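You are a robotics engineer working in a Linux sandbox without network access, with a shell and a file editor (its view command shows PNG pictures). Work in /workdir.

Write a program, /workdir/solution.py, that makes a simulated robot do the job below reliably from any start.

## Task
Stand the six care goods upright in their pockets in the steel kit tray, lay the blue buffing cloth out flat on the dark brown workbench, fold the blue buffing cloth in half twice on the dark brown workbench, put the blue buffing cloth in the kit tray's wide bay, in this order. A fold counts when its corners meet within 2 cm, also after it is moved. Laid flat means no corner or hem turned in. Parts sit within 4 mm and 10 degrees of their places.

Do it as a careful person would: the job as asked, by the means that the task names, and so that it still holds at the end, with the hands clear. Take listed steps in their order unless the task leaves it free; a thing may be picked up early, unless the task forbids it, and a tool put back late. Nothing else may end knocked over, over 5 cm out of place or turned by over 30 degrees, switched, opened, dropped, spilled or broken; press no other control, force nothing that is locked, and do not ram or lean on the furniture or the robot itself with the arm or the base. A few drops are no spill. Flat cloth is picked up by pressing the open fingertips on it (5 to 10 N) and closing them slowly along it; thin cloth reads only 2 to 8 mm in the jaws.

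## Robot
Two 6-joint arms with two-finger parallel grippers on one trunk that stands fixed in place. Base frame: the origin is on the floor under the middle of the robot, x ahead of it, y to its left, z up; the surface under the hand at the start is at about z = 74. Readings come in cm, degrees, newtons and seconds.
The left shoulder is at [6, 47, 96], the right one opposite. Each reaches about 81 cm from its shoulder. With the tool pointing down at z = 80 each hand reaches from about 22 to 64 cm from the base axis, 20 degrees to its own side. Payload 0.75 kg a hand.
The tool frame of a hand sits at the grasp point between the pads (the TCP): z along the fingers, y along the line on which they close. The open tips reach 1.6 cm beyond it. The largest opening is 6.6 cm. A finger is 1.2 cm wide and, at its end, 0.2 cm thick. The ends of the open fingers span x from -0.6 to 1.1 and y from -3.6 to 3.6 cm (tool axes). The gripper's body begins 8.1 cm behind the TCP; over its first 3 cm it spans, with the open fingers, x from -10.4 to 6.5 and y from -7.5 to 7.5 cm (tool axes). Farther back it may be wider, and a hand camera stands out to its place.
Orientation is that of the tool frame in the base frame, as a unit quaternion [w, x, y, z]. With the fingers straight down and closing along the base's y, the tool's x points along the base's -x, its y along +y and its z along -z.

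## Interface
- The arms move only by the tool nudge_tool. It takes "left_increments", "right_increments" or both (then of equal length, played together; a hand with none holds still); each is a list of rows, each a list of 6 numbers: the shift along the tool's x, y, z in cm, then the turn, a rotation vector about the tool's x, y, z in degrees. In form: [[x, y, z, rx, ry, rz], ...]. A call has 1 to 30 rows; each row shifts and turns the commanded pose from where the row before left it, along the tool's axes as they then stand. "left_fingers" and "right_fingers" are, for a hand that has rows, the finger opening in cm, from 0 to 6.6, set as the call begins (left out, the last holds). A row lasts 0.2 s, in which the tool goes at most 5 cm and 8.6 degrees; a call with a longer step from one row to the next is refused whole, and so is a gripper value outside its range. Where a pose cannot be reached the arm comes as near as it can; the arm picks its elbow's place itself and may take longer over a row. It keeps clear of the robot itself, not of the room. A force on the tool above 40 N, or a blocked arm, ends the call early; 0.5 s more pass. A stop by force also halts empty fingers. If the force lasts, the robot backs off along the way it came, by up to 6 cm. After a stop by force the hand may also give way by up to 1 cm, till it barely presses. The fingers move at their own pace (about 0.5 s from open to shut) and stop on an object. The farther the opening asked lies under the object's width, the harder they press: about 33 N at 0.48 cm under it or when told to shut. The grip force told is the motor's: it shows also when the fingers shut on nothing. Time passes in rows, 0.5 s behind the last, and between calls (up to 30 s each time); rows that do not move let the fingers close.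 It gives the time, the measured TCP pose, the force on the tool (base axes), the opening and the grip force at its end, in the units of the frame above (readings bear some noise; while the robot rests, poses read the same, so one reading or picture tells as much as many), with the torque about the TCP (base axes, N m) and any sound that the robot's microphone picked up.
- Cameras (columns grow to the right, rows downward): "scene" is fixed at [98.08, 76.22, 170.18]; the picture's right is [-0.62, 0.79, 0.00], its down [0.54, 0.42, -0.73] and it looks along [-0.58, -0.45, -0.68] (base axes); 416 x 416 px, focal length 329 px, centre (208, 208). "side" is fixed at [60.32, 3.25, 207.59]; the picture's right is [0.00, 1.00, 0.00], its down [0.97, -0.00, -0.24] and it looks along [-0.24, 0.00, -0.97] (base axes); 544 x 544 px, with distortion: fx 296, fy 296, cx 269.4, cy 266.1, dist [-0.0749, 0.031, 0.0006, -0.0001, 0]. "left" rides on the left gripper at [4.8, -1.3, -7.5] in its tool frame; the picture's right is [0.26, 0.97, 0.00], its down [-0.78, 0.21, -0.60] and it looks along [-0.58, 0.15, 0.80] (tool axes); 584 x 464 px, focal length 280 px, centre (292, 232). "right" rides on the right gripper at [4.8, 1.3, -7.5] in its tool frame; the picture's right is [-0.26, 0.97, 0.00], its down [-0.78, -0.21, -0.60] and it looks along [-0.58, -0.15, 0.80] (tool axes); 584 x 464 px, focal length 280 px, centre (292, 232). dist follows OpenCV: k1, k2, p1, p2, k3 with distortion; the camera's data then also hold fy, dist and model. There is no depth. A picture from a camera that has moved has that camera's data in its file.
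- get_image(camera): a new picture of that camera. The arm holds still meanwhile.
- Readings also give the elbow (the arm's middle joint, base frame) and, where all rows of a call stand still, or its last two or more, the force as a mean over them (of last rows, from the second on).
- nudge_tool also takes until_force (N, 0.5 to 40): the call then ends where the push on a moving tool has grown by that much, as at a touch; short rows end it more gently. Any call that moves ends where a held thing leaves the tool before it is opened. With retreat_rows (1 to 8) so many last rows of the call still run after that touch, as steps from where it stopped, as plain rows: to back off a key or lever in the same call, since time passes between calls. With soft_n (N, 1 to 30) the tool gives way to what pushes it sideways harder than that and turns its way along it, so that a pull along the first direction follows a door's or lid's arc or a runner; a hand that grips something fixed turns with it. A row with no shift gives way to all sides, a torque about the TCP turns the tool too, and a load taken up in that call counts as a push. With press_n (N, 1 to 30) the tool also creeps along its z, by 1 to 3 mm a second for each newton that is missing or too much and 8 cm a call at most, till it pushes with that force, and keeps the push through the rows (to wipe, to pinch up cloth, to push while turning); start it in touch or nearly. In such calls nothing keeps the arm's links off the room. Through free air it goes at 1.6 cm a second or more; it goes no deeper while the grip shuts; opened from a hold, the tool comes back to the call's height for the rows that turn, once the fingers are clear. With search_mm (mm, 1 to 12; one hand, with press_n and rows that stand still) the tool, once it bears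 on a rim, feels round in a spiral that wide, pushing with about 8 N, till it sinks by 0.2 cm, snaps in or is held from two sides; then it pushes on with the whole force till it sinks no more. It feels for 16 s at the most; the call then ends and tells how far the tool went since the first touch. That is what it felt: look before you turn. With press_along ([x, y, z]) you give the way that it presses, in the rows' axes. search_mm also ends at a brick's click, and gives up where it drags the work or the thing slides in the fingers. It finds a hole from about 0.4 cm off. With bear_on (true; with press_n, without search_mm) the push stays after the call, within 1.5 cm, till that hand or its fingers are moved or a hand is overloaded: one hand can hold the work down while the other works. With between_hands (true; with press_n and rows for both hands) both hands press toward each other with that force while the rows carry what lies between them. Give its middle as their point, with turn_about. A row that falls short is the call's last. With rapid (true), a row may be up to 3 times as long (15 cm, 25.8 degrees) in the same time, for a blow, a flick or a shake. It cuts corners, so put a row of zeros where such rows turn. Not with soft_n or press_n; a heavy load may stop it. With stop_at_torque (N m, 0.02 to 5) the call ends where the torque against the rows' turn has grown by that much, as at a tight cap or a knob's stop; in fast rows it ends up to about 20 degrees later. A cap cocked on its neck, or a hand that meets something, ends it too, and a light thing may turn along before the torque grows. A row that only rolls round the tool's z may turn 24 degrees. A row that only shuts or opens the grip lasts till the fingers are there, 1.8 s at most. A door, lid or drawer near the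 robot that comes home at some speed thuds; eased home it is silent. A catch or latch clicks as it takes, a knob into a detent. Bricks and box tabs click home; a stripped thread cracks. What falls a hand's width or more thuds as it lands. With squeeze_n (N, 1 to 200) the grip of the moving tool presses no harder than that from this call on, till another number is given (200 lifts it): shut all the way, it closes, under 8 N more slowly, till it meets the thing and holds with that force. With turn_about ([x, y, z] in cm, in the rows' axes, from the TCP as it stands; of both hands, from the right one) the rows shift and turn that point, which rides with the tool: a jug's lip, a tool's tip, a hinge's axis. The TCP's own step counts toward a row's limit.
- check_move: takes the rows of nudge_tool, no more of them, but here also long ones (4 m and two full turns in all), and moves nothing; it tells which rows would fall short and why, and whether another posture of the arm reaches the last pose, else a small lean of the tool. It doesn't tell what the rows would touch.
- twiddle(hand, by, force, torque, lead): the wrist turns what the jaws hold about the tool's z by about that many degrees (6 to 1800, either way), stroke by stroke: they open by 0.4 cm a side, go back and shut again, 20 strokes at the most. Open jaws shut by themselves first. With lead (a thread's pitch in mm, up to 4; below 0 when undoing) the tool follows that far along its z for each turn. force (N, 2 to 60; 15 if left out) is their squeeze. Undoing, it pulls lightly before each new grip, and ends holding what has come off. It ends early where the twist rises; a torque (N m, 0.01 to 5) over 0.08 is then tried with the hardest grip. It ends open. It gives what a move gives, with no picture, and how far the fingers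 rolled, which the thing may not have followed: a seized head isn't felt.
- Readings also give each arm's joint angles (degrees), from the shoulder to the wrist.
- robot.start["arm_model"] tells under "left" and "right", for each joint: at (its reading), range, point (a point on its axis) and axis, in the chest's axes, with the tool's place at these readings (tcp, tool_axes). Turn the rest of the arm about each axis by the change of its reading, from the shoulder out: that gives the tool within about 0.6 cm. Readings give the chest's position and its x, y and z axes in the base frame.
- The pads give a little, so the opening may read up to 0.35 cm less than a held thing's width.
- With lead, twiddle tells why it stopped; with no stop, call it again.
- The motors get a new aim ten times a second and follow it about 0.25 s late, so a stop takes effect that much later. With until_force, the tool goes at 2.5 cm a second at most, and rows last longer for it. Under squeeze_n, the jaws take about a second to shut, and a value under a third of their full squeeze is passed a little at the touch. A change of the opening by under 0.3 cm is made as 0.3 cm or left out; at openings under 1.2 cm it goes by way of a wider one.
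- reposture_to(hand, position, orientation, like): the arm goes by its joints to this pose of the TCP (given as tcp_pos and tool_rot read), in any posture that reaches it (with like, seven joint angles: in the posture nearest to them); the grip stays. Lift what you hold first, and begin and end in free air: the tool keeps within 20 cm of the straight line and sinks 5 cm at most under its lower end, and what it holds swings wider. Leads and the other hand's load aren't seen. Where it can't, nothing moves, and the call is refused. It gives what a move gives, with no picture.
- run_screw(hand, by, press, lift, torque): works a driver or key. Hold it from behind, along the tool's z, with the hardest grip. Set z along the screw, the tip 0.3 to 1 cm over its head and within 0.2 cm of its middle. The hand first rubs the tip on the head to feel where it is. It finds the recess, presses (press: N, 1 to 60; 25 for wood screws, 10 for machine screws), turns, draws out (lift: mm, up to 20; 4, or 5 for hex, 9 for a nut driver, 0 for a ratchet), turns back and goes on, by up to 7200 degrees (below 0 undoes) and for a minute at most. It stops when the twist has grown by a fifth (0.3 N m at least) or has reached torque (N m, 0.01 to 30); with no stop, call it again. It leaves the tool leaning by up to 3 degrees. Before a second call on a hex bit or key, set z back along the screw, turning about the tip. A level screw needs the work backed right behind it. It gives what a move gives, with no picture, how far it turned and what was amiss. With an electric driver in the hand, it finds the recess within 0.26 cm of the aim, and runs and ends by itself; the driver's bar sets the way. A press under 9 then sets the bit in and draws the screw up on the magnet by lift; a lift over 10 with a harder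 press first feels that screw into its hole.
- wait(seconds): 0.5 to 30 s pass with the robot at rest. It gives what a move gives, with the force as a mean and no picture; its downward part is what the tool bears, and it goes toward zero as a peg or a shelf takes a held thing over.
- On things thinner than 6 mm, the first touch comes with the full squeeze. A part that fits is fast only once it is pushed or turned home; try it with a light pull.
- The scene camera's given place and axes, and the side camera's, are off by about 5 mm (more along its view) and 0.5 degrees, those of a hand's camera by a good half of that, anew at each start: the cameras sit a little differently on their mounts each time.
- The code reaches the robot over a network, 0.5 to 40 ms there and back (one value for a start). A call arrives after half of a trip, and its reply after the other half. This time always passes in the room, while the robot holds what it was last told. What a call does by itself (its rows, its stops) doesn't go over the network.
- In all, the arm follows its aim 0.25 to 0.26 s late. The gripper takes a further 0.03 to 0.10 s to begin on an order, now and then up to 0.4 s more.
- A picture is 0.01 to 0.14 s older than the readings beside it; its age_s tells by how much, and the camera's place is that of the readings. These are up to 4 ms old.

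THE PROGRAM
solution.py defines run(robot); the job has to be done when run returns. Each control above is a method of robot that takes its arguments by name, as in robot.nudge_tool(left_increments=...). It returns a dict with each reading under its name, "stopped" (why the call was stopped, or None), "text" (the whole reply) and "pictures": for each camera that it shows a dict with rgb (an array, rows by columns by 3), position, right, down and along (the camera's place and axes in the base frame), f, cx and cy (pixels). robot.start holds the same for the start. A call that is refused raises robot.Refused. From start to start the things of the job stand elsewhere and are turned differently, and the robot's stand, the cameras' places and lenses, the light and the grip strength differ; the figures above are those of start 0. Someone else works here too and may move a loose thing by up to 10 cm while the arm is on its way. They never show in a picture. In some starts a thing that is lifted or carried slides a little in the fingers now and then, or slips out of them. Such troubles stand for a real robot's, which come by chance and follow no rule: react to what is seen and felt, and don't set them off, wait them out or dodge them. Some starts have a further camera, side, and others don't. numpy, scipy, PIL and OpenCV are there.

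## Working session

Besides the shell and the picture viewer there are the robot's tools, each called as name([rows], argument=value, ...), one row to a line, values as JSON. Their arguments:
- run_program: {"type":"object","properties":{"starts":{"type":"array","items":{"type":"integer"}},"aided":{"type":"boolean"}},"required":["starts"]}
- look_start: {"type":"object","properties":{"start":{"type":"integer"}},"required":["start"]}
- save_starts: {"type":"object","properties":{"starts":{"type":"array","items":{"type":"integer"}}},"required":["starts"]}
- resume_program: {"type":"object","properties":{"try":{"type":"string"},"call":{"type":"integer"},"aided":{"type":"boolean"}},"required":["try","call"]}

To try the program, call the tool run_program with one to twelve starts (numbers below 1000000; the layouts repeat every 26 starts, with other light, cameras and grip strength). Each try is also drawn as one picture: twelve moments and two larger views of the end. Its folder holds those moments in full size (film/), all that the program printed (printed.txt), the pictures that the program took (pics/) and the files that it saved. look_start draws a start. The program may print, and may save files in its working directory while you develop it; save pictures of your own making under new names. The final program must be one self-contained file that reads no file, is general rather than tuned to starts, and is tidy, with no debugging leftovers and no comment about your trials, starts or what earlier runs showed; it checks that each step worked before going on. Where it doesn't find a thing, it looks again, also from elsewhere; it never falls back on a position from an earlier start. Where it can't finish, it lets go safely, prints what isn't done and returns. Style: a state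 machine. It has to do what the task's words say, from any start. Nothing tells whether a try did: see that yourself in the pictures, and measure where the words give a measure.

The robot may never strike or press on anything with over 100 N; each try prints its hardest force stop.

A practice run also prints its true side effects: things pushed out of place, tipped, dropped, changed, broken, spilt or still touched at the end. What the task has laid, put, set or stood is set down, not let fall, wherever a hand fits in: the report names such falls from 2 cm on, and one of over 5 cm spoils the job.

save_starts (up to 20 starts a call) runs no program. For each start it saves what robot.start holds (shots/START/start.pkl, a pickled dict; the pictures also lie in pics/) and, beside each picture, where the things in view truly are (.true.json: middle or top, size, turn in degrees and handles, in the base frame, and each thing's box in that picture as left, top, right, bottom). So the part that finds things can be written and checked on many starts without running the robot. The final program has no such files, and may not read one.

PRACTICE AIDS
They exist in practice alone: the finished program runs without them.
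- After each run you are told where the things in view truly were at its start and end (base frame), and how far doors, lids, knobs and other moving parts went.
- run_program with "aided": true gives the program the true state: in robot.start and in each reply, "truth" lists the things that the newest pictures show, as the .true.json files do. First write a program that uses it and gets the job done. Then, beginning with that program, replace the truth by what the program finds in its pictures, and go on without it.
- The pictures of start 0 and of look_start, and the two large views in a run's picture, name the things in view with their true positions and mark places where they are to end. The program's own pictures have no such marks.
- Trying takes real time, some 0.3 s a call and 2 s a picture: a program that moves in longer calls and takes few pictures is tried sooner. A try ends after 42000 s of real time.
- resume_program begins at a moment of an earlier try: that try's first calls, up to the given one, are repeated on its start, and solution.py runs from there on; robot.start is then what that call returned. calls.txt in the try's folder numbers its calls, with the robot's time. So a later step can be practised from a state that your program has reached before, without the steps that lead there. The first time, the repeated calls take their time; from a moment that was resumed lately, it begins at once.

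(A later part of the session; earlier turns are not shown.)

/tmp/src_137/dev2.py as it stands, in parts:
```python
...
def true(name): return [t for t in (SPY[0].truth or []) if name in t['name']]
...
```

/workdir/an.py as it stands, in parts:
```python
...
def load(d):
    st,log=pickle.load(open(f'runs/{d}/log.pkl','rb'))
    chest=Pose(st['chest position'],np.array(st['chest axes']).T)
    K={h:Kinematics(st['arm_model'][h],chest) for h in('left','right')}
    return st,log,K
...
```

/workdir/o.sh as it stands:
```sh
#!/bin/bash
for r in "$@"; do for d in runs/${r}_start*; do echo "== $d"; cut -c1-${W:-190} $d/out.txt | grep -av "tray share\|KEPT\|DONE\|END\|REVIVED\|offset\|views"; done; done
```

```bash
cd /workdir && ./o.sh 142 143 144 145 146 | cut -c1-170; cat exp/q2.py | head -80; ls exp
```

```text
== runs/142_start9
[320 589s] VARIANT spin=180
[320 589s] TRUE decide open 0.27 top 76.0 [[41.0, -4.5, 0.1], [41.3, -5.0, 0.2], [42.2, -4.3, 0.4], [41.3, -5.7, 0.6]] gaps [0.6 0.8 1.2 1.3 1.3 1.7] level 1.7
[320 589s] SWIVEL 274.289155960083 [ 46.46  35.93  98.7    1.1   47.93 130.44] [ 45.04  38.34  93.77   0.96  50.44 -50.87]
[323 598s]   pressed right lean 0.0 [-0.  -0.   0.3] F 7.5
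[324 600s]   F [-1.7 -0.6  4.4] [ 36.09 -14.69  74.49]
[325 603s]   F [-1.2 -0.4  3.7] [ 36.8  -14.63  74.53]
[326 605s]   F [-1.5 -0.7  5.2] [ 37.37 -14.7   74.5 ]
[330 610s] TRUE decide open 0.27 top 75.9 [[31.0, -25.5, 0.1], [30.8, -24.9, 0.2], [29.8, -25.6, 0.5], [30.8, -24.2, 0.7]] gaps [0.6 0.9 1.3 1.3 1.4 1.7] level 1.7
[330 610s]   shape (<<run_path>.Pose object at 0x7eff8a149610>, array([16.12, 20.3 ]))
[333 617s] SPINE [36.7 -5.  74. ] [16.12 20.3 ] (90, -1, 25) {'room left walls': 1}
[339 626s] TRUE arch in [20.  19.4 20.  18.7] side [-6.1 -6.3 -7.3 -6.3] z [0.1 0.2 0.5 0.7] top 75.9 max 1.7
[340 628s]   touch [-1.07  0.29] [-6.2 11.6 14.3]
[341 630s]   slid [0.51 0.3 ] [-2.7  6.1  4.5]
[342 631s]   in [1.84 0.93]
[343 631s] TRUE in in [20.2 19.7 20.2 18.9] side [-6.  -6.3 -7.2 -6.3] z [0.1 0.2 0.5 0.7] top 76.7 max 1.7
[345 633s] TRUE shut 0.30 in [20.  19.4 19.6 18.3] side [-6.  -6.2 -7.  -6.1] z [0.1 0.2 0.5 0.7] top 77.2 max 1.8
[348 636s] TRUE hang x [40.8 41.1 42.7 42.4] y [-6.1 -4.7 -5.8 -5.2] z [ 6.9  6.1  9.1 11. ] top 103.3 max 5.1
[351 642s]   opening 0.28
[354 644s] TRUE down x [-6.1 -4.  -6.  -5.3] y [-15.7 -16.5 -16.1 -15.3] z [-3.5 -4.7 -1.4 -0.2] top 89.6 max 4.8
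[357 648s] TRUE down x [-7.1 -5.1 -6.8 -6.3] y [ -9.5 -11.1  -7.9  -6.5] z [0.1 0.1 0.9 0.8] top 77.4 max 4.8
[359 651s]   why {'room left walls': 1}
[362 654s] TRUE FINAL x [-7.2 -5.1 -6.9 -6.4] y [ -9.5 -11.1  -7.9  -6.5] z [0.1 0.1 0.8 0.8] top 76.9 max 4.8
[369 665s] real 161.4814257621765
== runs/143_start9
[330 610s] VARIANT mode='arch',short=2.6,end=20.0
[333 617s] SPINE [36.7 -5.  74. ] [16.12 20.3 ] (90, -1, 35) {}
[337 623s]   pressed left lean 16.0 [ 0.2 -0.1  0.4] F 10.4
[343 632s] TRUE arch in [19.8 19.2 19.7 18.2] side [-6.3 -6.6 -7.6 -6.9] z [0.1 0.2 0.4 0.7] top 76.1 max 1.8
[344 634s]   touch [-1.06  0.29] [-6.8 11.9 15. ]
[345 636s]   slid [1.25 0.32] [-1.4  4.   2.5]
[346 637s]   in [2.7  0.91]
[347 637s] TRUE in in [19.8 19.3 19.7 18.3] side [-6.3 -6.6 -7.6 -6.9] z [0.1 0.2 0.4 0.7] top 77.7 max 1.7
[349 638s] TRUE shut 0.30 in [20.1 19.5 20.  18.2] side [-6.3 -6.6 -7.3 -6.8] z [0.1 0.2 0.4 0.7] top 77.3 max 2.1
[352 641s] TRUE hang x [40.4 40.4 42.6 42.4] y [-5.6 -5.9 -4.8 -4.4] z [ 9.2  9.9  9.5 12. ] top 104.1 max 3.6
[355 647s]   opening 0.3
[358 650s] TRUE down x [-7.5 -8.  -6.1 -5.5] y [-15.1 -15.4 -17.  -15.9] z [-0.8 -1.2 -1.5  0.3] top 89.9 max 3.0
[361 653s] TRUE down x [-7.7 -7.7 -5.6 -5.8] y [-7.7 -8.1 -9.1 -7. ] z [0.1 0.3 1.  1.1] top 78.2 max 2.6
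[366 659s] TRUE FINAL x [-7.8 -7.8 -5.8 -5.8] y [-7.7 -8.2 -9.1 -7.1] z [0.1 0.3 0.9 1.1] top 76.4 max 2.6
[373 671s] real 187.8307478427887
== runs/144_start9
[330 610s] VARIANT mode='sq',d=3.8,short=3.6,end=19.0,roll=20,r0=20
[333 617s] SPINE [36.7 -5.  74. ] [16.12 20.3 ] (90, -1, 20) {}
[338 626s] Traceback (most recent call last):
  File "solution.py", line 3203, in run
    try: main(robot)
         ~~~~^^^^^^^
  File "solution.py", line 3200, in main
    ~~~~~~~^^^^^^^^^^^^^^^^^^^^
  File "solution.py", line 3185, in drive
    try: state=state()
               ~~~~~^^
  File "solution.py", line 3262, in spine_stow
    w0=d+1.3; body.move(arm,[astride(w0,up=5).tool],2.5,w0); hands.press(astride(w0),w0,V.get('F',7)); CLOTH('in press',grip)
                                                             ~~~~~~~~~~~^^^^^^^^^^^^^^^^^^^^^^^^^^^^^
  File "solution.py", line 2002, in press
    P('  pressed', arm.side, 'lean', pinch.lean, (arm.tool.p - pinch.tool.p).round(1), 'F', arm.force[2])
                                     ^^^^^^^^^^
AttributeError: 'Pinch' object has no attribute 'lean'

[338 626s] real 13.382365703582764
== runs/145_start9
[330 610s] VARIANT mode='sq',d=3.8,short=3.6,end=19.0,roll=20,r0=20
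[333 617s] SPINE [36.7 -5.  74. ] [16.12 20.3 ] (90, -1, 20) {}
[338 626s]   pressed left lean 0 [-0.1  0.3  0. ] F 12.3
[339 626s] TRUE in press in [20.  19.4 20.  18.7] side [-6.4 -6.6 -7.6 -6.6] z [0.1 0.2 0.5 0.7] top 75.9 max 1.7
[340 627s]   w 4.1 4.12 [-3.6  8.4  7.7]
[341 628s]   w 3.0999999999999996 2.94 [-0.7  1.7  7.1]
[342 629s] EXTRA nudge_tool {'stopped in row 2 (left hand)': 'the held thing left the tool; the commanded pose is now the measured one'}
[342 629s] STOPPED nudge_tool stopped in row 2 (left hand): the held thing left the tool; the commanded pose is now the measured one
[343 630s]   w 2.0999999999999996 1.94 [ 1.  -1.5  0. ]
[344 630s] TRUE in half in [20.3 19.6 20.2 18.9] side [-6.5 -6.7 -7.7 -6.7] z [0.1 0.2 0.5 0.7] top 76.0 max 1.6
[345 632s]   w 0.0 0.22 [ 2.3 -1.1  4.2]
[346 632s] TRUE shut 0.22 in [21.4 20.9 21.4 19.3] side [-6.3 -6.6 -7.5 -6.8] z [0.1 0.2 0.5 0.7] top 76.0 max 2.2
[350 636s] TRUE hang x [41.7 34.  41.4 42.1] y [-2.1  2.4  5.9 -0.5] z [ 6.2 -0.3  0.7 10.2] top 102.6 max 13.6
[353 642s]   opening 0.2
[356 645s] TRUE down x [-4.5  4.8  2.6 -4.4] y [-16.8  -9.7 -19.2 -15.7] z [ -5.    0.1 -11.3  -2.1] top 87.6 max 14.9
[359 648s] TRUE down x [-7.4  5.2  0.6 -6.5] y [-11.5  -6.  -17.7  -8.5] z [ 0.6  0.1 -1.6  0.3] top 79.7 max 13.8
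[364 654s] TRUE FINAL x [-7.4  5.2  0.7 -6.8] y [-11.6  -6.1 -17.6  -8.6] z [ 0.5  0.1 -2.   0.3] top 79.5 max 13.8
[371 666s] real 119.334721326828
== runs/146_start9
[320 589s] VARIANT wing=2.4
[323 597s] PLAN None 90 right {'joints left': 8}
[323 597s]   why {'joints left': 8}
[324 600s] real 9.018633127212524
def swivel(self):
    body,sheet,world,hands=self.body,self.sheet,self.world,self.hands
    frame,size=sheet.rectangle(); arm=self.right; body.park(self.left); CLOTH('decide')
    spin=V.get('spin',180.0); shift=vec(*V.get('shift',(2,0)),0); best=None
    for yaw in heading(frame.R[:,1])+np.array([0,180,90,-90,45,-45,135,-135]):
        ps=[Pinch(world,arm,frame.p+s*shift,yaw+s*spin,20.0) for s in np.linspace(0,1,28)]
        if all(p.joints is not None for p in ps) and np.abs(np.diff([p.joints for p in ps],axis=0)).max()<20: best=ps; break
    P('SWIVEL',yaw,ps[0].joints,ps[-1].joints)
    body.travel(arm,arm.joints_for(ps[0].tool.shifted(7*UP),ps[0].joints),79,OPEN)
    F=V.get('F',4.0); hands.press(ps[0],OPEN,F)
    for part in np.array_split(np.arange(1,28),3):
        body.follow({arm:[ps[i].pressing(F) for i in part]},free=False); P('  F',arm.force,arm.tool.apply(FINGERTIP))
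    body.move(arm,[ps[-1].tool.shifted(2*UP),ps[-1].tool.shifted(8*UP)],1.5,free=False)
    self.open_side,self.open_end=about_z(spin)@self.open_side,about_z(spin)@self.open_end
    self.expected=frame.p+shift+box_points(np.arange(-12,12,2.),np.arange(-14,14,2.),(0,))
    self.survey(self.expected); CLOTH('decide'); SHOW(self); P('  shape',self.sheet.rectangle())
    return None if V.get('only') else self.fold_once

def spine_lay(world,grip,size,way,roll):
    along=way*world.tray.R[:,1]; spin=wrap(heading(along)-heading(grip.inward))
    rear=world.tray.apply((BAY,0,FLOOR))+11.9*along; L=size[1]-V.get('short',1.8); end=V.get('end',20.6)
    at=lambda s,h,r:grip.pose(rear-s*along+h*UP,r,spin)
    high=grip.hem+28*UP; r0=V.get('r0',30)
    path=V.get('path',((-5,0.3),(0,-1.5),(5,-4.5),(10,-7.3),(14,-10),(17.5,-13.5)))
    first=rear-path[0][0]*along
    carrying=[grip.pose(grip.hem+6*UP+3*grip.way,r0+10),grip.pose(grip.hem+14*UP+6*grip.way,r0),grip.pose(high+8*grip.way,r0)]
    carrying+=[grip.pose(high+8*grip.way+f*flat(first-high-8*grip.way),r0,f*spin) for f in np.linspace(0,1,7)[1:]]
    laying=[at(s,L+h,r0) for s,h in path]+[at(end-0.6,2.8,roll),at(end,1.4,roll)]
    tip=rear-end*along
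    return carrying,laying,[at(end+1.2,3.6,roll),at(end+1.8,6,roll*0.7),at(end+1.8,12,roll*0.3)]

def spine_stow(self):
    body,sheet,world,hands,arm=self.body,self.sheet,self.world,self.hands,self.left
    self.job.locate_tray()
    frame,size=sheet.rectangle(); left=-np.sign(frame.R[:,1]@self.open_end); far=-np.sign(frame.R[:,0]@self.open_side)
    a,b=sheet.corner(far,left)[0],sheet.corner(-far,left)[0]; inward=-left*frame.R[:,1]; side=far*frame.R[:,0]
    mid=(a+b)/2+V.get('off',0)*side; pts=sheet.outline[np.abs((sheet.outline-mid)@side)<1.5]; mid=mid+inward*((pts-mid)@inward).min()
    FaceGrip.DEPTH,FaceGrip.ON,FaceGrip.LIFT=V.get('depth',2.6),V.get('on',0.2),V.get('lift',1.2); plan=None
    for facing,way,roll in itertools.product((90,-90),V.get('ways',(-1,1)),(V.get('roll',35),25,18)):
        grip=FaceGrip(world,arm,arm,mid,inward,side,0.0,facing,0); grip.stroke=Pinch(world,self.right,mid+5*inward,0); j=grip.joints_when_shut()
        if j is not None and passage(world,j,[[p] for part in spine_lay(world,grip,size,way,roll) for p in part],0.1,1.4): plan=grip,way,roll; break
    P('SPINE',mid,size,plan and (facing,way,roll),dict(WHY))
    if not plan: return None
    mode=V.get('mode','arch'); grip=FaceGrip(world,arm,arm,mid,inward,side,0.0,facing,0)
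    shift=hands.sight(sheet,grip.stroke,mid,11.0); grip=grip.shifted(shift)
    if mode=='arch':
        grip.stroke=grip.stroke.shifted(V.get('deep',0.3)*grip.way); hands.arch(grip)
        body.move(arm,grip.lying_over(),2.5,grip.GAPE); hands.slide_under(grip); CLOTH('in',grip); hands.shut_on(grip)
    else:
        d,t=V.get('d',3.5),V.get('t',0.55)
        def astride(w,force=None,up=0):
            phi=min(np.degrees(np.arcsin(min(t/max(w,0.1),1)))+V.get('more',1.5),V.get('most',20)); R=turn(phi*grip.axis)@grip.level
            tip=grip.hem+d*grip.way+(max(w,0.8)*np.sin(np.radians(phi))+0.1+up)*UP
            p=Pinch(world,arm,tip,0); p.lean=0; p.tool=Pose(tip-R@(FINGERTIP+vec(0,np.sign(R[2,1])*max(w,0.8)/2,0)),R); p.joints=arm.joints_for(p.tool,arm.goal); return p
        w0=d+1.3; body.move(arm,[astride(w0,up=5).tool],2.5,w0); hands.press(astride(w0),w0,V.get('F',7)); CLOTH('in press',grip)
        for w in list(np.arange(w0-1.0,1.2,-1.0))+[0.0]:
            with contextlib.suppress(Slip): body.follow({arm:np.linspace(arm.goal,astride(w).pressing(V.get('F',7)),3)[1:]},w,free=False,squeeze_n=200)
            P('  w',w,arm.opening,arm.force)
            if 1.2<w<2.3: CLOTH('in half',grip)
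        CLOTH('shut %.2f'%arm.opening,grip)
        with contextlib.suppress(Slip): body.move(arm,[astride(0,up=2).tool],1.0,free=False)
    carrying,laying,withdrawing=spine_lay(world,grip,size,way,roll)
    body.move(arm,carrying[:3],2.5,free=False); body.picture('scene'); CLOTH('hang')
    body.move(arm,carrying[3:],2.5,free=False); body.wait(1.0); body.picture('scene'); P('  opening',arm.opening)
    body.move(arm,laying[:3],2.0,free=False); body.picture('scene'); CLOTH('down')
    body.move(arm,laying[3:],2.0,free=False); body.picture('scene'); CLOTH('down')
    body.follow({arm:arm.line([laying[-1].shifted(0.4*UP)],1.0,2)},2.4,free=False); hands.taken_at.clear()
    body.move(arm,withdrawing,1.5,free=False)
    return self.check_bay
swivel.__name__='stow'; ClothJob.stow=swivel
spine_stow.__name__='fold_once'; ClothJob.fold_once=spine_stow
c1.py
c2.py
c3.py
c4.py
c5.py
c6.py
c7.py
c8.py
c9.py
cx.py
d1.py
d2.py
d3.py
d4.py
d5.py
d6.py
d7.py
d8.py
d9.py
e2.py
e3.py
e4.py
e5.py
e6.py
e7.py
e8.py
e9.py
f1.py
f2.py
f3.py
f4.py
f5.py
f6.py
f7.py
f8.py
f9.py
g1.py
g_hold_old.py
h1.py
h2.py
h3.py
k1.py
q1.py
q2.py
q3.py
r1.py
r2.py
r3.py
t1.py
t2.py
u1.py
w1.py
```

```bash
cd /workdir && cat sim.py && cat ofl.py && ls shots | head -40 && cat shots/0/pics/*scene.true.json | head -c 2500
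```

```text
# offline run of the cloth states: exact arms, drawn pictures, scripted cloth
import sys,os,json,glob,traceback,types
args=sys.argv[1:]; os.makedirs('/tmp/sim%d'%os.getpid(),exist_ok=True); os.chdir('/tmp/sim%d'%os.getpid())
for _f in sorted(glob.glob('/workdir/src/[a-z]_*.py'))+['/workdir/src/dev3.py']: exec(compile(open(_f).read(),_f,'exec'))
class Fake: start={}; Refused=KeyError
Spy(Fake()); KEEP.clear(); VERBOSE='-v' in args; LINES=[]
def P(*a):
    t=' '.join(map(str,a))
    if VERBOSE or t.startswith(('FOLD','STOW','DRAG',' plan','PULL','TROUBLE','  why','END')): print(t[:230])
SHOW=lambda j:None; EXTRA=lambda j,p:None
def truth(n):
    th={}
    for f in glob.glob('/workdir/shots/%d/pics/*.true.json'%n):
        for t in json.load(open(f))['things']: th[t['name']]=t
    return th
TEX=Chart((0,-120),(110,90),0.2); S=types.SimpleNamespace()
def rect(frame,a,b): return frame.apply(np.array([(-a,-b,0),(a,-b,0),(a,b,0),(-a,b,0)])/2)
def paint():
    im=np.full(TEX.shape+(3,),(150,150,135),np.uint8); T=Pose(S.table,np.eye(3))
    for poly,col in ((rect(T,72,158),(59,55,54)),(rect(T.shifted(vec(25,-9.2,0)),36,27.5),(170,100,60)),(rect(T.shifted(vec(-3,-38,0)),15,15),(150,135,50)),(rect(S.tray,26.8,24.6),(170,170,170)),(S.cloth,(55,85,130))):
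        im[TEX.polygon(poly)>0]=col
    S.im=im
def picture(self,cam):
    a=self.left if cam=='left' else self.right; pose=a.camera_at(a.q)[0]; SPY[0].n+=1
    pic=dict(rgb=np.zeros((464,584,3),np.uint8),position=pose.p,right=pose.R[:,0],down=pose.R[:,1],along=pose.R[:,2],f=280,cx=292,cy=232)
    pts=vec(25,-20,BENCH+0.2)+np.array([(0,0,0),(1,0,0),(1,1,0),(0,1,0)])*5; K=np.array([[280,0,291.5],[0,280,231.5],[0,0,1]])
    H=K@pose.R.T@np.column_stack([vec(0.2,0,0),vec(0,0.2,0),vec(*TEX.low,BENCH+0.2)-pose.p])
    pic['rgb']=cv2.warpPerspective(S.im,H,(584,464)); return View(pic)
def send(self,rows,fingers=None,**o):
    SPY[0].n+=1; SPY[0].clock+=0.5+0.2*max(map(len,rows.values()))
    for a,r in rows.items():
        assert all(norm(x[:3])<=5 and norm(x[3:])<=8.6 for x in r),('row too long',max(norm(x[:3]) for x in r),max(norm(x[3:]) for x in r))
        a.q=a.goal.copy()
        if fingers is not None: a.opening=max(fingers,0.37)
    g=arms_apart({a:a.q for a in self.arms})
    if g<1: print('ARMS MEET %.1f'%g)
Body.send=send; Body.picture=picture; Body.wait=lambda s,t:None; Arm.learn_give=lambda s,m:None; Job.locate_tray=lambda s:(s.body.park(s.right),s.body.travel(s.left,next(s.left.viewpoints(s.world.tray.apply([0,0,FOAM]),(28,33,38),87))))
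_expect=ClothJob.expect
def expect(s,lay,*a): S.lay=lay; _expect(s,lay,*a)
ClothJob.expect=expect
_let=Hands.let_go
def let_go(s,carry,o):
    _let(s,carry,o); l=S.lay; w=l.way
    if l.hang==26:
        S.cloth=rect(l.frame,WIDTH,LENGTH); S.hems+=1
        if S.hems==1:
            a,b=WIDTH/2,LENGTH/2; S.cloth=l.frame.apply(np.array([(-a,-b,0),(a-4,-b,0),(a,4-b,0),(a,b-4,0),(a-4,b,0),(-a,b,0)])*vec(w,1,1))
    elif l.hang==14.5: S.cloth=rect(l.frame,WIDTH/2,LENGTH)
    elif l.hang==22: S.cloth=l.frame.apply(np.array([(11.7,24.2,0),(-11.7,6.55,0),(-6.6,0,0),(-11.7,-6.55,0),(11.7,-24.2,0)])*vec(w,1,1))
    else: S.cloth=l.frame.apply(np.array([(21,0,0),(5,11,0),(-23,0,0),(5,-11,0)])*vec(w,1,1))
    paint()
Hands.let_go=let_go
_att=ClothJob.attempt
ClothJob.attempt=lambda s,w,l:_att(s,w,min(l,5))
World.chart_rim=lambda s,v:setattr(s,'to_bin',s.to_bin+1.5)
Sheet.alignment=lambda s,a,b,p=4:0.8
Hands.stretch=lambda s,c,step,most:most-3
_fa=ClothJob.fold_again
def fold_again(s):
    r=_fa(s)
    if s.done[-1:]==['second fold']: S.cloth=rect(S.lay.frame@Pose((0,LENGTH/4,0),np.eye(3)),WIDTH/2,LENGTH/2); paint()
    return r
ClothJob.fold_again=fold_again
_dr=ClothJob.drag
def drag(s):
    e0=s.expected.mean(0); o=s.open_end.copy(); r=_dr(s)
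    if r==s.inspect: S.cloth=s.expected.mean(0)+(S.cloth-e0)@about_z(heading(s.open_end)-heading(o)).T; paint()
    return r
ClothJob.drag=drag
TABLES={(55,-35.5):(4,6,7,10,11,13,14,16,17,22,25),(60,-30.5):(0,1,2,20),(60,-20.5):(9,),(60,-10.5):(3,8,12,15,18,19,21,23),(65,-10.5):(5,),(50,-40.5):(24,)}
for n in [int(a) for a in args if a!='-v']:
    S.hems=0; th=truth(n); t=th['steel kit tray']; S.tray=level_frame(*t['centre'][:2],t['yaw']); S.table=next(vec(*k,BENCH) for k,v in TABLES.items() if n in v)
    S.cloth=np.array(th['blue buffing cloth']['corners']); m=S.cloth.mean(0); S.cloth=m+(S.cloth-m)*1.1; paint()
    with open('/workdir/runs/014_start1/ck_277.pkl','rb') as fh: pickle.load(fh); job=Loader(fh).load()
    w=job.world; w.cramped=[]; w.move_tray(S.tray); pts=BENCH_CHART.points(BENCH); col=sample(S.im,TEX.cells(pts))
    w.bare=col[...,0]==59; w.to_bin=distance_chart((col[...,0]==170)&(col[...,1]==100))-2.5; w.to_cloth=distance_chart(col[...,2]==130)
    print('== layout',n,'tray',S.tray.p[:2],round(t['yaw']),'table',S.table[:2]); SPY[0].n=SPY[0].clock=0; t0=time.time()
    c=ClothJob(job)
    try: c.run(c.chart_bench); print('END',c.done,dict(c.attempts),'calls',SPY[0].n,'sim %.0f'%SPY[0].clock,'cpu %.0f'%(time.time()-t0))
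    except Exception: print(traceback.format_exc()[-900:])
import sys,pickle,glob,gzip,os
_s=''.join(open(f).read() for f in sorted(glob.glob('/workdir/src/[a-k]_*.py')))+open('/workdir/src/dev3.py').read().replace("OUT=open('out.txt','w')","OUT=sys.stdout")
exec(compile(_s,'all','exec'))
class _R:
    n=0; clock=0; aided=False; truth=None
SPY.append(_R())
def ck(f):
    with opener(f) as fh: h=pickle.load(fh); job=Loader(fh).load()
    return job
0
1
10
11
12
13
14
15
16
17
18
19
2
20
21
22
23
24
25
26
27
28
29
3
30
31
32
33
34
35
36
37
38
39
4
5
6
7
8
9
{"time_s": 0.0, "things": [{"name": "steel kit tray", "centre": [37.7, 28.3, 75.4], "size": [26.8, 24.6, 2.8], "yaw": -89.0, "tilt": 0, "foot_top_z": [74.0, 76.8], "box": [159, 221, 256, 301]}, {"name": "polish bottle", "centre": [71.0, 24.2, 78.4], "size": [3.2, 3.2, 8.8], "yaw": 74.0, "tilt": 0, "foot_top_z": [74.0, 82.8], "box": [123, 301, 137, 323]}, {"name": "wax jar", "centre": [64.0, 8.4, 76.0], "size": [4.9, 4.9, 4.0], "yaw": -42.0, "tilt": 0, "foot_top_z": [74.0, 78.0], "box": [107, 266, 123, 284]}, {"name": "buffing bar", "centre": [55.3, 13.3, 77.1], "size": [2.2, 2.2, 6.2], "yaw": 36.0, "tilt": 0, "foot_top_z": [74.0, 80.2], "box": [138, 257, 148, 272]}, {"name": "buffing bar", "centre": [54.8, 23.4, 77.1], "size": [2.2, 2.2, 6.2], "yaw": -102.0, "tilt": 0, "foot_top_z": [74.0, 80.2], "box": [160, 270, 170, 287]}, {"name": "scouring block", "centre": [55.6, 37.2, 76.3], "size": [5.0, 2.8, 4.6], "yaw": 131.0, "tilt": 0, "foot_top_z": [74.0, 78.6], "box": [186, 296, 202, 312]}, {"name": "hand brush", "centre": [70.7, 30.9, 76.5], "size": [5.6, 1.6, 5.0], "yaw": 80.0, "tilt": 0, "foot_top_z": [74.0, 79.0], "box": [139, 316, 154, 338]}, {"name": "blue buffing cloth", "centre": [49.4, -6.0, 76.5], "corners": [[58.8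, -6.7, 75.4], [40.5, 1.9, 75.6], [39.3, -1.3, 74.1], [58.5, -14.7, 74.1]], "top_z": 80.3, "own_corners": [[50.0, -12.0, 74.1], [58.5, -14.7, 74.1], [51.9, -13.3, 77.6], [42.6, 1.6, 74.1]], "lies_open": 0.17, "box": [88, 218, 151, 247]}, {"name": "dark brown workbench", "top": [60.0, -30.5, 74.0], "size": [158.0, 72.0], "yaw": -90.0}, {"name": "kit tray's wide bay", "top": [37.8, 24.8, 74.4], "size": [19.0, 23.8], "yaw": -89.0}]}
```

```bash
cd /workdir && cat > /tmp/l.py <<'E'
import json,glob
for n in range(26):
    th={}
    for f in glob.glob('/workdir/shots/%d/pics/*.true.json'%n):
        for t in json.load(open(f))['things']: th[t['name']]=t
    t=th['steel kit tray']; b=th["kit tray's wide bay"]; w=th.get('dark brown workbench',{}); c=th['blue buffing cloth']
    others=[(k,v.get('centre',v.get('top'))) for k,v in th.items() if k not in('steel kit tray',"kit tray's wide bay",'dark brown workbench','blue buffing cloth','polish bottle','wax jar','buffing bar','scouring block','hand brush')]
    print(n,'tray',t['centre'][:2],t['yaw'],'bay off',[round(a-b_,1) for a,b_ in zip(b['top'][:2],t['centre'][:2])],'table',w.get('top',[0,0])[:2],'left edge',w.get('top',[0,0])[1]+79,'cloth',c['centre'][:2],others)
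E
python3 /tmp/l.py; cat src/f_plan.py | sed -n 1,140p
```

```text
0 tray [37.7, 28.3] -89.0 bay off [0.1, -3.5] table [60.0, -30.5] left edge 48.5 cloth [49.4, -6.0] []
1 tray [37.1, 32.0] -91.0 bay off [-0.1, -3.5] table [60.0, -30.5] left edge 48.5 cloth [47.2, -7.3] []
2 tray [40.0, 24.1] -180.0 bay off [-3.5, 0.0] table [60.0, -30.5] left edge 48.5 cloth [42.4, -8.3] []
3 tray [41.6, 50.3] 177.0 bay off [-3.5, 0.2] table [60.0, -10.5] left edge 68.5 cloth [41.3, 8.2] [('washer', [70.8, -14.7, 76.0]), ('sleeve nut', [72.8, -12.5, 76.3])]
4 tray [36.5, 26.9] 171.0 bay off [-3.4, 0.5] table [55.0, -35.5] left edge 43.5 cloth [38.3, -13.0] []
5 tray [43.8, 53.0] -93.0 bay off [-0.2, -3.5] table [65.0, -10.5] left edge 68.5 cloth [46.8, 13.0] []
6 tray [32.5, 26.0] -88.0 bay off [0.2, -3.5] table [55.0, -35.5] left edge 43.5 cloth [33.1, -14.3] []
7 tray [35.0, 27.9] -92.0 bay off [-0.1, -3.5] table [55.0, -35.5] left edge 43.5 cloth [41.9, -12.7] []
8 tray [37.6, 47.5] -89.0 bay off [0.1, -3.5] table [60.0, -10.5] left edge 68.5 cloth [37.8, 14.9] []
9 tray [37.7, 30.6] -90.0 bay off [0.0, -3.5] table [60.0, -20.5] left edge 58.5 cloth [44.3, -0.5] [('sleeve nut', [88.9, 34.0, 93.5]), ('washer', [89.9, 34.0, 93.0])]
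10 tray [33.7, 24.3] -86.0 bay off [0.2, -3.5] table [55.0, -35.5] left edge 43.5 cloth [36.9, -16.9] []
11 tray [35.2, 26.6] 89.0 bay off [0.1, 3.5] table [55.0, -35.5] left edge 43.5 cloth [33.3, -7.9] []
12 tray [42.7, 53.8] 178.0 bay off [-3.5, 0.1] table [60.0, -10.5] left edge 68.5 cloth [40.2, 12.0] []
13 tray [32.7, 28.5] -92.0 bay off [-0.1, -3.5] table [55.0, -35.5] left edge 43.5 cloth [37.3, -17.2] []
14 tray [35.7, 24.8] 74.0 bay off [1.0, 3.4] table [55.0, -35.5] left edge 43.5 cloth [39.0, -15.8] []
15 tray [37.5, 45.7] -100.0 bay off [-0.6, -3.5] table [60.0, -10.5] left edge 68.5 cloth [42.7, 9.1] []
16 tray [34.8, 27.7] -94.0 bay off [-0.3, -3.5] table [55.0, -35.5] left edge 43.5 cloth [32.7, -15.0] [('washer', [68.0, -41.3, 76.8])]
17 tray [36.3, 13.6] 91.0 bay off [0.0, 3.5] table [55.0, -35.5] left edge 43.5 cloth [41.8, -18.1] []
18 tray [40.3, 40.8] -86.0 bay off [0.2, -3.5] table [60.0, -10.5] left edge 68.5 cloth [38.7, 10.0] []
19 tray [40.2, 51.8] -93.0 bay off [-0.2, -3.5] table [60.0, -10.5] left edge 68.5 cloth [42.1, 9.2] []
20 tray [38.0, 33.4] -90.0 bay off [-0.1, -3.5] table [60.0, -30.5] left edge 48.5 cloth [40.9, -12.1] []
21 tray [37.5, 46.2] -92.0 bay off [-0.1, -3.5] table [60.0, -10.5] left edge 68.5 cloth [40.8, 15.5] []
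22 tray [32.8, 28.1] -94.0 bay off [-0.3, -3.5] table [55.0, -35.5] left edge 43.5 cloth [36.6, -18.8] []
23 tray [39.5, 43.4] -89.0 bay off [0.0, -3.5] table [60.0, -10.5] left edge 68.5 cloth [38.1, 10.7] [('washer', [73.0, -16.3, 76.8]), ('sleeve nut', [74.6, -11.7, 76.4]), ('blind rivet', [74.0, -10.1, 76.3])]
24 tray [32.7, 21.2] 94.0 bay off [-0.3, 3.4] table [50.0, -40.5] left edge 38.5 cloth [40.1, -21.0] [('washer', [63.0, -46.3, 76.8]), ('wide washer', [62.2, -49.5, 76.6])]
25 tray [34.7, 22.7] 7.0 bay off [3.5, 0.4] table [55.0, -35.5] left edge 43.5 cloth [38.0, -12.9] []


# ---------------------------------------------------------------- what stands where, and how to move it

BIN_TOP, BIN_HALF, HEAP_TOP = 85.7, 14.0, 80.0
PLATE_FRONT, PLATE_TOP = 18.3, 84.0


@functools.lru_cache(maxsize=None)
def gripper_cloud(opening):
    """Points all over the gripper and the wrist, in the tool frame."""
    parts = [box_points(np.linspace(-10.4, 6.5, 12), np.linspace(-7.5, 7.5, 11), (-8.1,)),
             box_points((-10.4, 6.5), np.linspace(-7.5, 7.5, 11), (-9.6, -11.1)),
             round_points(*[(4.5, z) for z in (-14, -17, -20, -23)])[::3]]
    for side in (-1, 1):
        sections = finger_points(side, opening).reshape(3, 4, 3)
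        for a, b in zip(sections, sections[1:]):
            corners = np.linspace(a, b, 8)
            parts += [corners.reshape(-1, 3), ((corners[:, :2] + corners[:, 2:]) / 2).reshape(-1, 3)]
    return np.vstack(parts)


def distance_chart(mask):
    """For each cell of the bench's chart, the distance in cm to the nearest cell of the mask."""
    return np.minimum(cv2.distanceTransform((~mask).astype(np.uint8), cv2.DIST_L2, 3) * BENCH_CHART.cell, 99)


def on_chart(chart, points):
    """Values of a chart of the bench under the points."""
    index = np.clip(np.round(BENCH_CHART.cells(points)), 0, np.array(BENCH_CHART.shape[::-1]) - 1).astype(int)
    return chart[index[..., 1], index[..., 0]]


class World:
    """What is known to stand on the bench."""

    def __init__(self, tray):
        self.tray, self.tray_doubt = tray, np.zeros((3, 3))
        self.things, self.cramped = [], []
        self.bare = np.zeros(BENCH_CHART.shape, bool)
        self.to_bin = self.to_cloth = self.to_any = self.room = distance_chart(self.bare)

    def chart(self, views):
        """Note where the bench is bare, and where the bin and the cloth are."""
        self.bare = np.any([bench_grain(view)[1] > 0 for view in views], axis=0)
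        points = BENCH_CHART.points(BENCH)

        def covered_by(colour):
            seen = np.any([(sample(view.likeness(colour), view.project(points)) > 0.5) & view.shows(view.project(points))
                           for view in views], axis=0)
            return cv2.morphologyEx((seen & ~self.bare).astype(np.uint8), cv2.MORPH_OPEN, np.ones((7, 7), np.uint8)) > 0

        self.to_bin = distance_chart(covered_by("orange")) - 2.5
        self.to_cloth = distance_chart(covered_by("blue") & (ndimage.binary_fill_holes(
            cv2.morphologyEx(self.bare.astype(np.uint8), cv2.MORPH_CLOSE, np.ones((25, 25), np.uint8)))))

    def chart_rim(self, views):
        """Find the bin's pale rim, which juts out well beyond its foot."""
        pixels = [view.project(BENCH_CHART.points(BIN_TOP - 1.2)) for view in views]
        shown = [view.shows(own) for view, own in zip(views, pixels)]
        glow = [sample(np.clip(tint[..., 0] - tint[..., 1] - 0.25, 0, 0.3) * np.clip(tint[..., 2], 0, 2), own)
                for view, own in zip(views, pixels) for tint in [view.tint - view.bench_tint.astype(np.float32)]]
        glow = np.float32(sum(np.multiply(glow, shown)) / (sum(shown) + 0.5))
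        x, y = np.meshgrid(np.arange(-2, 22, BENCH_CHART.cell), np.arange(-16, 16, BENCH_CHART.cell))
        inside = np.minimum(x, BIN_HALF - np.abs(y))
        match = cv2.matchTemplate(glow, np.float32(np.sign(inside) * (np.abs(inside) < 1.2)), cv2.TM_CCORR)
        row, column = np.unravel_index(match.argmax(), match.shape)
        x, y, _ = np.moveaxis(BENCH_CHART.points(0) - BENCH_CHART.points(0)[row, column] - (2, 16, 0), 2, 0)
        rim = (x > 0) & (np.abs(y) < BIN_HALF)
        P('  rim', match.max(), BENCH_CHART.points(0)[row, column] + (2, 16, 0))
        self.to_bin = distance_chart(rim) - 0.8 if (self.to_bin[rim] < 0).any() else self.to_bin - 5

    def chart_room(self, views, cloth):
        """Note the open bench on which the cloth may be laid, and how far each place is from what stands there."""
        bare = np.any([bench_grain(view)[1] > 0 for view in views], axis=0)
        self.bare = self.bare | bare
        points = BENCH_CHART.points(BENCH)
        tray = (np.abs(self.tray.local(points)[..., :2]) < TRAY_HALF).all(2)
        free = ndimage.binary_fill_holes(cv2.morphologyEx((bare | cloth).astype(np.uint8), cv2.MORPH_CLOSE, np.ones((15, 15)))) & ~tray
        rags = np.any([(sample(view.likeness("yellow"), view.project(points)) > 0.5) & view.shows(view.project(points)) for view in views], 0)
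        rags = ndimage.binary_opening(rags & ~bare & ~ndimage.binary_dilation(tray, iterations=40), iterations=3)
        self.to_cloth = distance_chart(rags)
        standing = [np.linalg.norm(points - thing.middle, axis=2) < 5 for thing in self.things if thing.pocket is None]
        standing = np.any([tray, rags, self.to_bin < 2, points[..., 0] < PLATE_FRONT, *standing], 0)
        self.to_any, self.room = distance_chart(standing), distance_chart(standing | ~free)

    def surface(self):
        """Where the bench is, going by its bare parts."""
        seen = cv2.morphologyEx(self.bare.astype(np.uint8), cv2.MORPH_OPEN, np.ones((15, 15), np.uint8))
        return cv2.fillConvexPoly(np.zeros_like(seen), cv2.convexHull(cv2.findNonZero(seen)), 1) > 0

    def tray_touched(self, by=1.0):
        self.tray_doubt = self.tray_doubt + np.diag((by * vec(0.3, 0.3, 1.0)) ** 2)

    def move_tray(self, tray):
        for thing in self.things:
            if thing.pocket is not None:
                thing.pose = tray @ self.tray.inverse() @ thing.pose
        self.tray = tray

    def track_tray(self, view):
        """Fit a hand's view to the tray, and move the tray by its likely share of the misfit.

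        Returns the tray as it stands relative to that camera and how unsure its pockets' place is, or None."""
        view, read = copy.copy(view), view.pose
        for thing in self.things:
            if thing.pocket is not None:
                view.hide(thing.points, 4)
        goods = np.max([view.likeness(colour) for colour in ("red", "yellow", "green", "pink", "blue")], axis=0) > 0.7
        view.hidden = view.hidden | cv2.dilate(cv2.erode(goods.astype(np.uint8), np.ones((5, 5))), np.ones((15, 15)))
        lever = -np.column_stack([np.eye(6)[:, :2], np.append(np.radians(np.cross(UP, read.p - self.tray.p)), UP)])
        scatter = np.linalg.inv(spread(0.2, 0.2, 0.15, 0.4, 0.4, 0.4)) + lever @ self.tray_doubt @ lever.T
        fits = []
        for shift in [np.zeros(3)] + [0.6 * direction(angle) for angle in range(0, 360, 60)]:
            view.pose = read
            share, information = fit_view(view, self.tray.shifted(shift), np.linalg.inv(scatter), (12, 8, 5, 3, 3))
            fits.append((share - 0.05 * norm(shift), shift, view.pose, information))
            if share > 0.85:
                break
        share, shift, pose, information = max(fits, key=lambda fit: fit[0])
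        P('  tray share %.2f' % share, len(fits), len(visible_edges(view, self.tray)[0]), shift, read.twist_to(pose))
        if share < 0.68:
            return None
        seen = read @ pose.inverse() @ self.tray.shifted(shift)
        x, y, yaw = self.tray_doubt @ lever.T @ np.linalg.solve(scatter, read.twist_to(pose))
        noise = np.linalg.inv(information + 1e-3 * np.eye(6))
        self.tray_doubt = self.tray_doubt - self.tray_doubt @ lever.T @ np.linalg.solve(scatter + noise, lever @ self.tray_doubt)
        self.move_tray(self.tray.moved(vec(x + shift[0], y + shift[1], 0, 0, 0, yaw)))
        swing = np.hstack([np.eye(3), np.radians(np.cross(np.eye(3), seen.apply((STRIP, 0, FOAM)) - read.p)).T])[:2]
        return seen, np.sqrt(np.trace(swing @ np.linalg.inv(np.linalg.inv(scatter) + information) @ swing.T))

    @staticmethod
    def on_bench(point):
        return 14 < point[0] < 88 and -60 < point[1] < 84

    def level_at(self, point):
        """The height of the surface under a point."""
        x, y, _ = self.tray.local(point)
        return BENCH if abs(x) > TRAY_HALF[0] or abs(y) > TRAY_HALF[1] else FOAM if x < STRIP_EDGE else FLOOR
```

View /workdir/start0/pics/000_side.png

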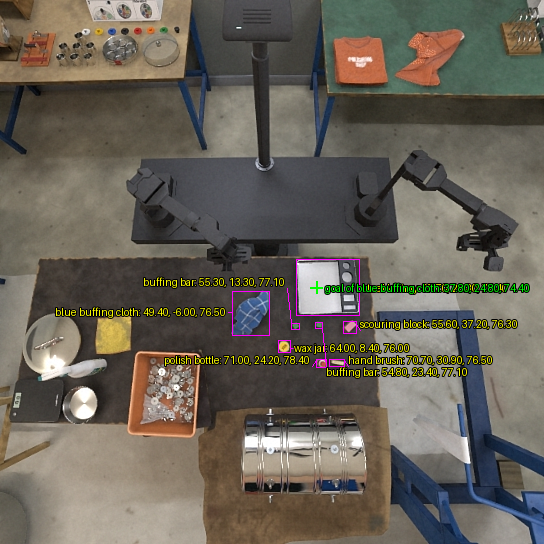

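```bash
cd /workdir && grep -n "def finger_points" -A12 src/*.py | cut -c1-170; grep -n "^GRIPPER" src/*.py; sed -n '/^class Body/,$p' src/c_arm.py
```

```text
src/c_arm.py:17:def finger_points(side, opening):
src/c_arm.py-18-    """Corners of one finger in the tool frame."""
src/c_arm.py-19-    sections = ((TIP, -0.25, 0.95, 0.0, 0.2), (-3.1, -1.85, 1.9, 0.3, 2.2), (-5.9, -2.8, 2.7, 0.3, 2.4))
src/c_arm.py-20-    return np.vstack([box_points((x0, x1), (side * (opening / 2 + y0), side * (opening / 2 + y1)), (z,))
src/c_arm.py-21-                      for z, x0, x1, y0, y1 in sections])
src/c_arm.py-22-
src/c_arm.py-23-
src/c_arm.py-24-GRIPPER = np.vstack([finger_points(-1, OPEN), finger_points(1, OPEN),
src/c_arm.py-25-                     box_points((-10.4, 6.5), (-7.5, 7.5), (-8.1, -11.1))])
src/c_arm.py-26-
src/c_arm.py-27-
src/c_arm.py-28-def finger_edges(opening):
src/c_arm.py-29-    """Points on the fingertips' outline as the hand's camera sees it: points, tangents, outward directions."""
src/c_arm.py:24:GRIPPER = np.vstack([finger_points(-1, OPEN), finger_points(1, OPEN),
class Body:
    """The robot: moves of one or both arms, grips and pictures."""

    def __init__(self, robot):
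        self.robot = robot
        self.left, self.right = Arm("left", robot.start), Arm("right", robot.start)
        self.arms = (self.left, self.right)
        self.fixed_cameras = [name for name in ("side", "scene") if name in robot.start["pictures"]]
        self.bench_tints = {}

    def other(self, arm):
        return self.right if arm is self.left else self.left

    def note(self, reply):
        for arm in self.arms:
            arm.note(reply)

    def synchronise(self, arm, lift=0.0):
        """Make the command a known pose again, close to where the arm stands."""
        for rise in (lift, lift + 1.5, lift + 4.0):
            q = arm.model.inverse(arm.read.shifted(rise * UP), arm.q)
            if q is None:
                continue
            aim = arm.aim_for(q, np.zeros(6))
            pose = arm.model.forward(aim)
            like = np.insert(aim, 2, 0.0).tolist()
            try:
                self.note(self.robot.reposture_to(hand=arm.side, position=pose.p.tolist(),
                                                  orientation=to_quaternion(pose.R), like=like))
            except self.robot.Refused:
                continue
            arm.command, arm.aim, arm.goal, arm.drift = pose, aim, q, np.zeros(6)
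            return
        arm.goal, arm.drift = arm.q.copy(), np.zeros(6)
        arm.aim = arm.aim_for(arm.q, arm.drift)
        arm.command = arm.model.forward(arm.aim)

    def send(self, rows, fingers=None, **options):
        """Play rows, given for each arm, together; raises Slip if a call ends early."""
        length = max(len(own) for own in rows.values())
        for first in range(0, length, 30):
            call = dict(options)
            for arm, own in rows.items():
                call[arm.side + "_increments"] = (own + [[0.0] * 6] * (length - len(own)))[first:first + 30]
                if fingers is not None:
                    call[arm.side + "_fingers"] = float(fingers)
            try:
                reply = self.robot.nudge_tool(**call)
                self.note(reply)
                stopped = reply["stopped"] or next((key for key in reply if "out of reach" in key), None)
            except self.robot.Refused as refusal:
                stopped = str(refusal)
            if stopped:
                for arm in rows:
                    self.synchronise(arm, 0.5)
                raise Slip(stopped)

    def follow(self, joints, fingers=None, free=True, **options):
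        """Take each arm along its list of joint readings."""
        before = {arm: arm.q for arm in joints}
        self.send({arm: arm.rows_along(path) for arm, path in joints.items()}, fingers, **options)
        if free:
            for arm in joints:
                arm.learn_give(np.abs(arm.q - before[arm]) > 1.5)

    def move(self, arm, poses, step=3.0, fingers=None, free=True):
        """Take the tool along straight lines through the poses."""
        joints = arm.line(poses, step)
        if joints is None:
            raise Trouble("the %s hand cannot go there" % arm.side)
        self.follow({arm: joints}, fingers, free)

    def move_both(self, poses, step=3.0, fingers=None, free=True):
        """Take several tools along straight lines through their poses, in step with each other."""
        joints = {arm: [arm.goal] for arm in poses}
        for stage in zip(*poses.values()):
            count = max(arm.pieces(arm.tool_at(joints[arm][-1]), pose, step) for arm, pose in zip(poses, stage))
            for arm, pose in zip(poses, stage):
                part = arm.line([pose], step, count, joints[arm][-1])
                if part is None:
                    raise Trouble("the %s hand cannot go there" % arm.side)
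                joints[arm] += part
        self.follow({arm: path[1:] for arm, path in joints.items()}, fingers, free)

    def travel(self, arm, q, clear=87.0, fingers=None):
        """Swing the arm by its joints to q, raising it on the way so that the gripper stays above `clear`."""
        lowest = lambda joints: arm.tool_at(joints).apply(GRIPPER)[:, 2].min()
        clear = min(clear, lowest(arm.goal) - 0.3, lowest(q) - 0.3)
        for raised in (0, 6, 12, 18, 26, 36):
            middle = (arm.goal + q) / 2 - vec(0, raised, 0, 0, 0, 0)
            path = arm.sweep(middle) + arm.sweep(q, middle) if raised else arm.sweep(q)
            if min(lowest(joints) for joints in path) >= clear:
                break
        self.follow({arm: path}, fingers)

    def park(self, arm):
        """Take the hand up and out to its own side."""
        pose = Pose(vec(24, 66 * arm.sign, 106), pointing_down(45 * arm.sign))
        if norm(arm.tool.p - pose.p) > 5:
            self.rise(arm)
            self.travel(arm, arm.joints_for(pose, np.zeros(6)))

    def rise(self, arm, clear=85.0):
        """Lift the hand straight up until the whole gripper is above `clear`."""
        tool = arm.tool_at(arm.goal)
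        lacking = clear - tool.apply(GRIPPER)[:, 2].min()
        if lacking > 0.5:
            joints = arm.line([tool.shifted(lacking * UP)], 2.5) or arm.sweep(arm.goal - vec(0, lacking * 1.2, 0, 0, 0, 0))
            self.follow({arm: joints}, free=False)

    def settle(self, arms, tolerance, tries=4):
        """Work against friction until each tool is within `tolerance` of its goal."""
        for _ in range(tries):
            rows = {}
            for arm in arms:
                miss = arm.goal - arm.q
                if norm(arm.tool.apply([0, 0, 3]) - arm.tool_at(arm.goal).apply([0, 0, 3])) > tolerance:
                    turned = (np.abs(miss) > 0.12) & (miss * arm.drift < 0)
                    wanted = np.where(turned, np.sign(miss), arm.drift)
                    aim = arm.aim + np.clip(miss, -3, 3) * 0.9 + 0.6 * arm.give[:, 1] * (wanted - arm.drift)
                    arm.drift = wanted
                    rows[arm] = [arm.row_to(aim)]
            if not rows:
                return
            self.send(rows)

    def fingers(self, arms, opening, **options):
        """Open or shut the fingers, with the joints eased first so that the jolt does not move them on."""
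        for arm in arms:
            arm.drift = np.zeros(6)
        self.send({arm: [arm.row_to(arm.aim_for(arm.goal, arm.drift))] for arm in arms})
        self.set_fingers(arms, opening, **options)

    def set_fingers(self, arms, opening, **options):
        self.send({arm: [[0.0] * 6] for arm in arms}, opening, **options)

    def wait(self, seconds):
        self.note(self.robot.wait(seconds=seconds))

    def picture(self, camera):
        view = View(self.robot.get_image(camera=camera)["pictures"][camera])
        tints = self.bench_tints.setdefault(camera, [])
        if len(tints) < 12:
            tints += [tint for tint in [view.measure_bench()] if tint is not None]
        if tints:
            view.bench_tint = np.median(tints, axis=0)
        return view

    def look(self, arm):
        """A picture from a hand's camera at its calibrated pose, with the fingers masked."""
        view = self.picture(arm.side)
        view.q = arm.q.copy()
        view.pose = arm.camera_at(arm.q)[0]
        tool = arm.tool
        for side in (-1, 1):
            view.hide(tool.apply(finger_points(side, arm.opening)), 18 if arm.mount is arm.given_mount else 6)
        return view


def fit_mount(arm, views):
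    """The camera's true place on the gripper, from the open fingers' outline in several pictures."""
    view = copy.copy(views[0])
    brightest = np.percentile([v.shade for v in views], 80, axis=0).astype(np.float32)
    points, tangents, outward = finger_edges(OPEN)
    fault = np.zeros(6)
    for reach in (24, 14, 8, 4, 3):
        view.pose = arm.given_mount.moved(fault)
        pixels, normals = view.normals(points, tangents, outward)
        steps, values = profiles(brightest, pixels, normals, reach + 1)
        offsets, found = peaks(steps[1:-1], values[:, 2:] - values[:, :-2], 0.05, 0.4, np.diff(np.exp(values))[:, 1:])
        edges = pixels + offsets[:, None] * normals

        def misses(x):
            seen = view.pixels(arm.given_mount.moved(x).local(points))
            return ((seen - edges) * normals).sum(1)[found] / (reach / 4)

        fault = robust_fit(misses, fault, spread(0.3, 0.3, 0.4, 0.3, 0.3, 0.3))[0]
    return arm.given_mount.moved(fault)
```

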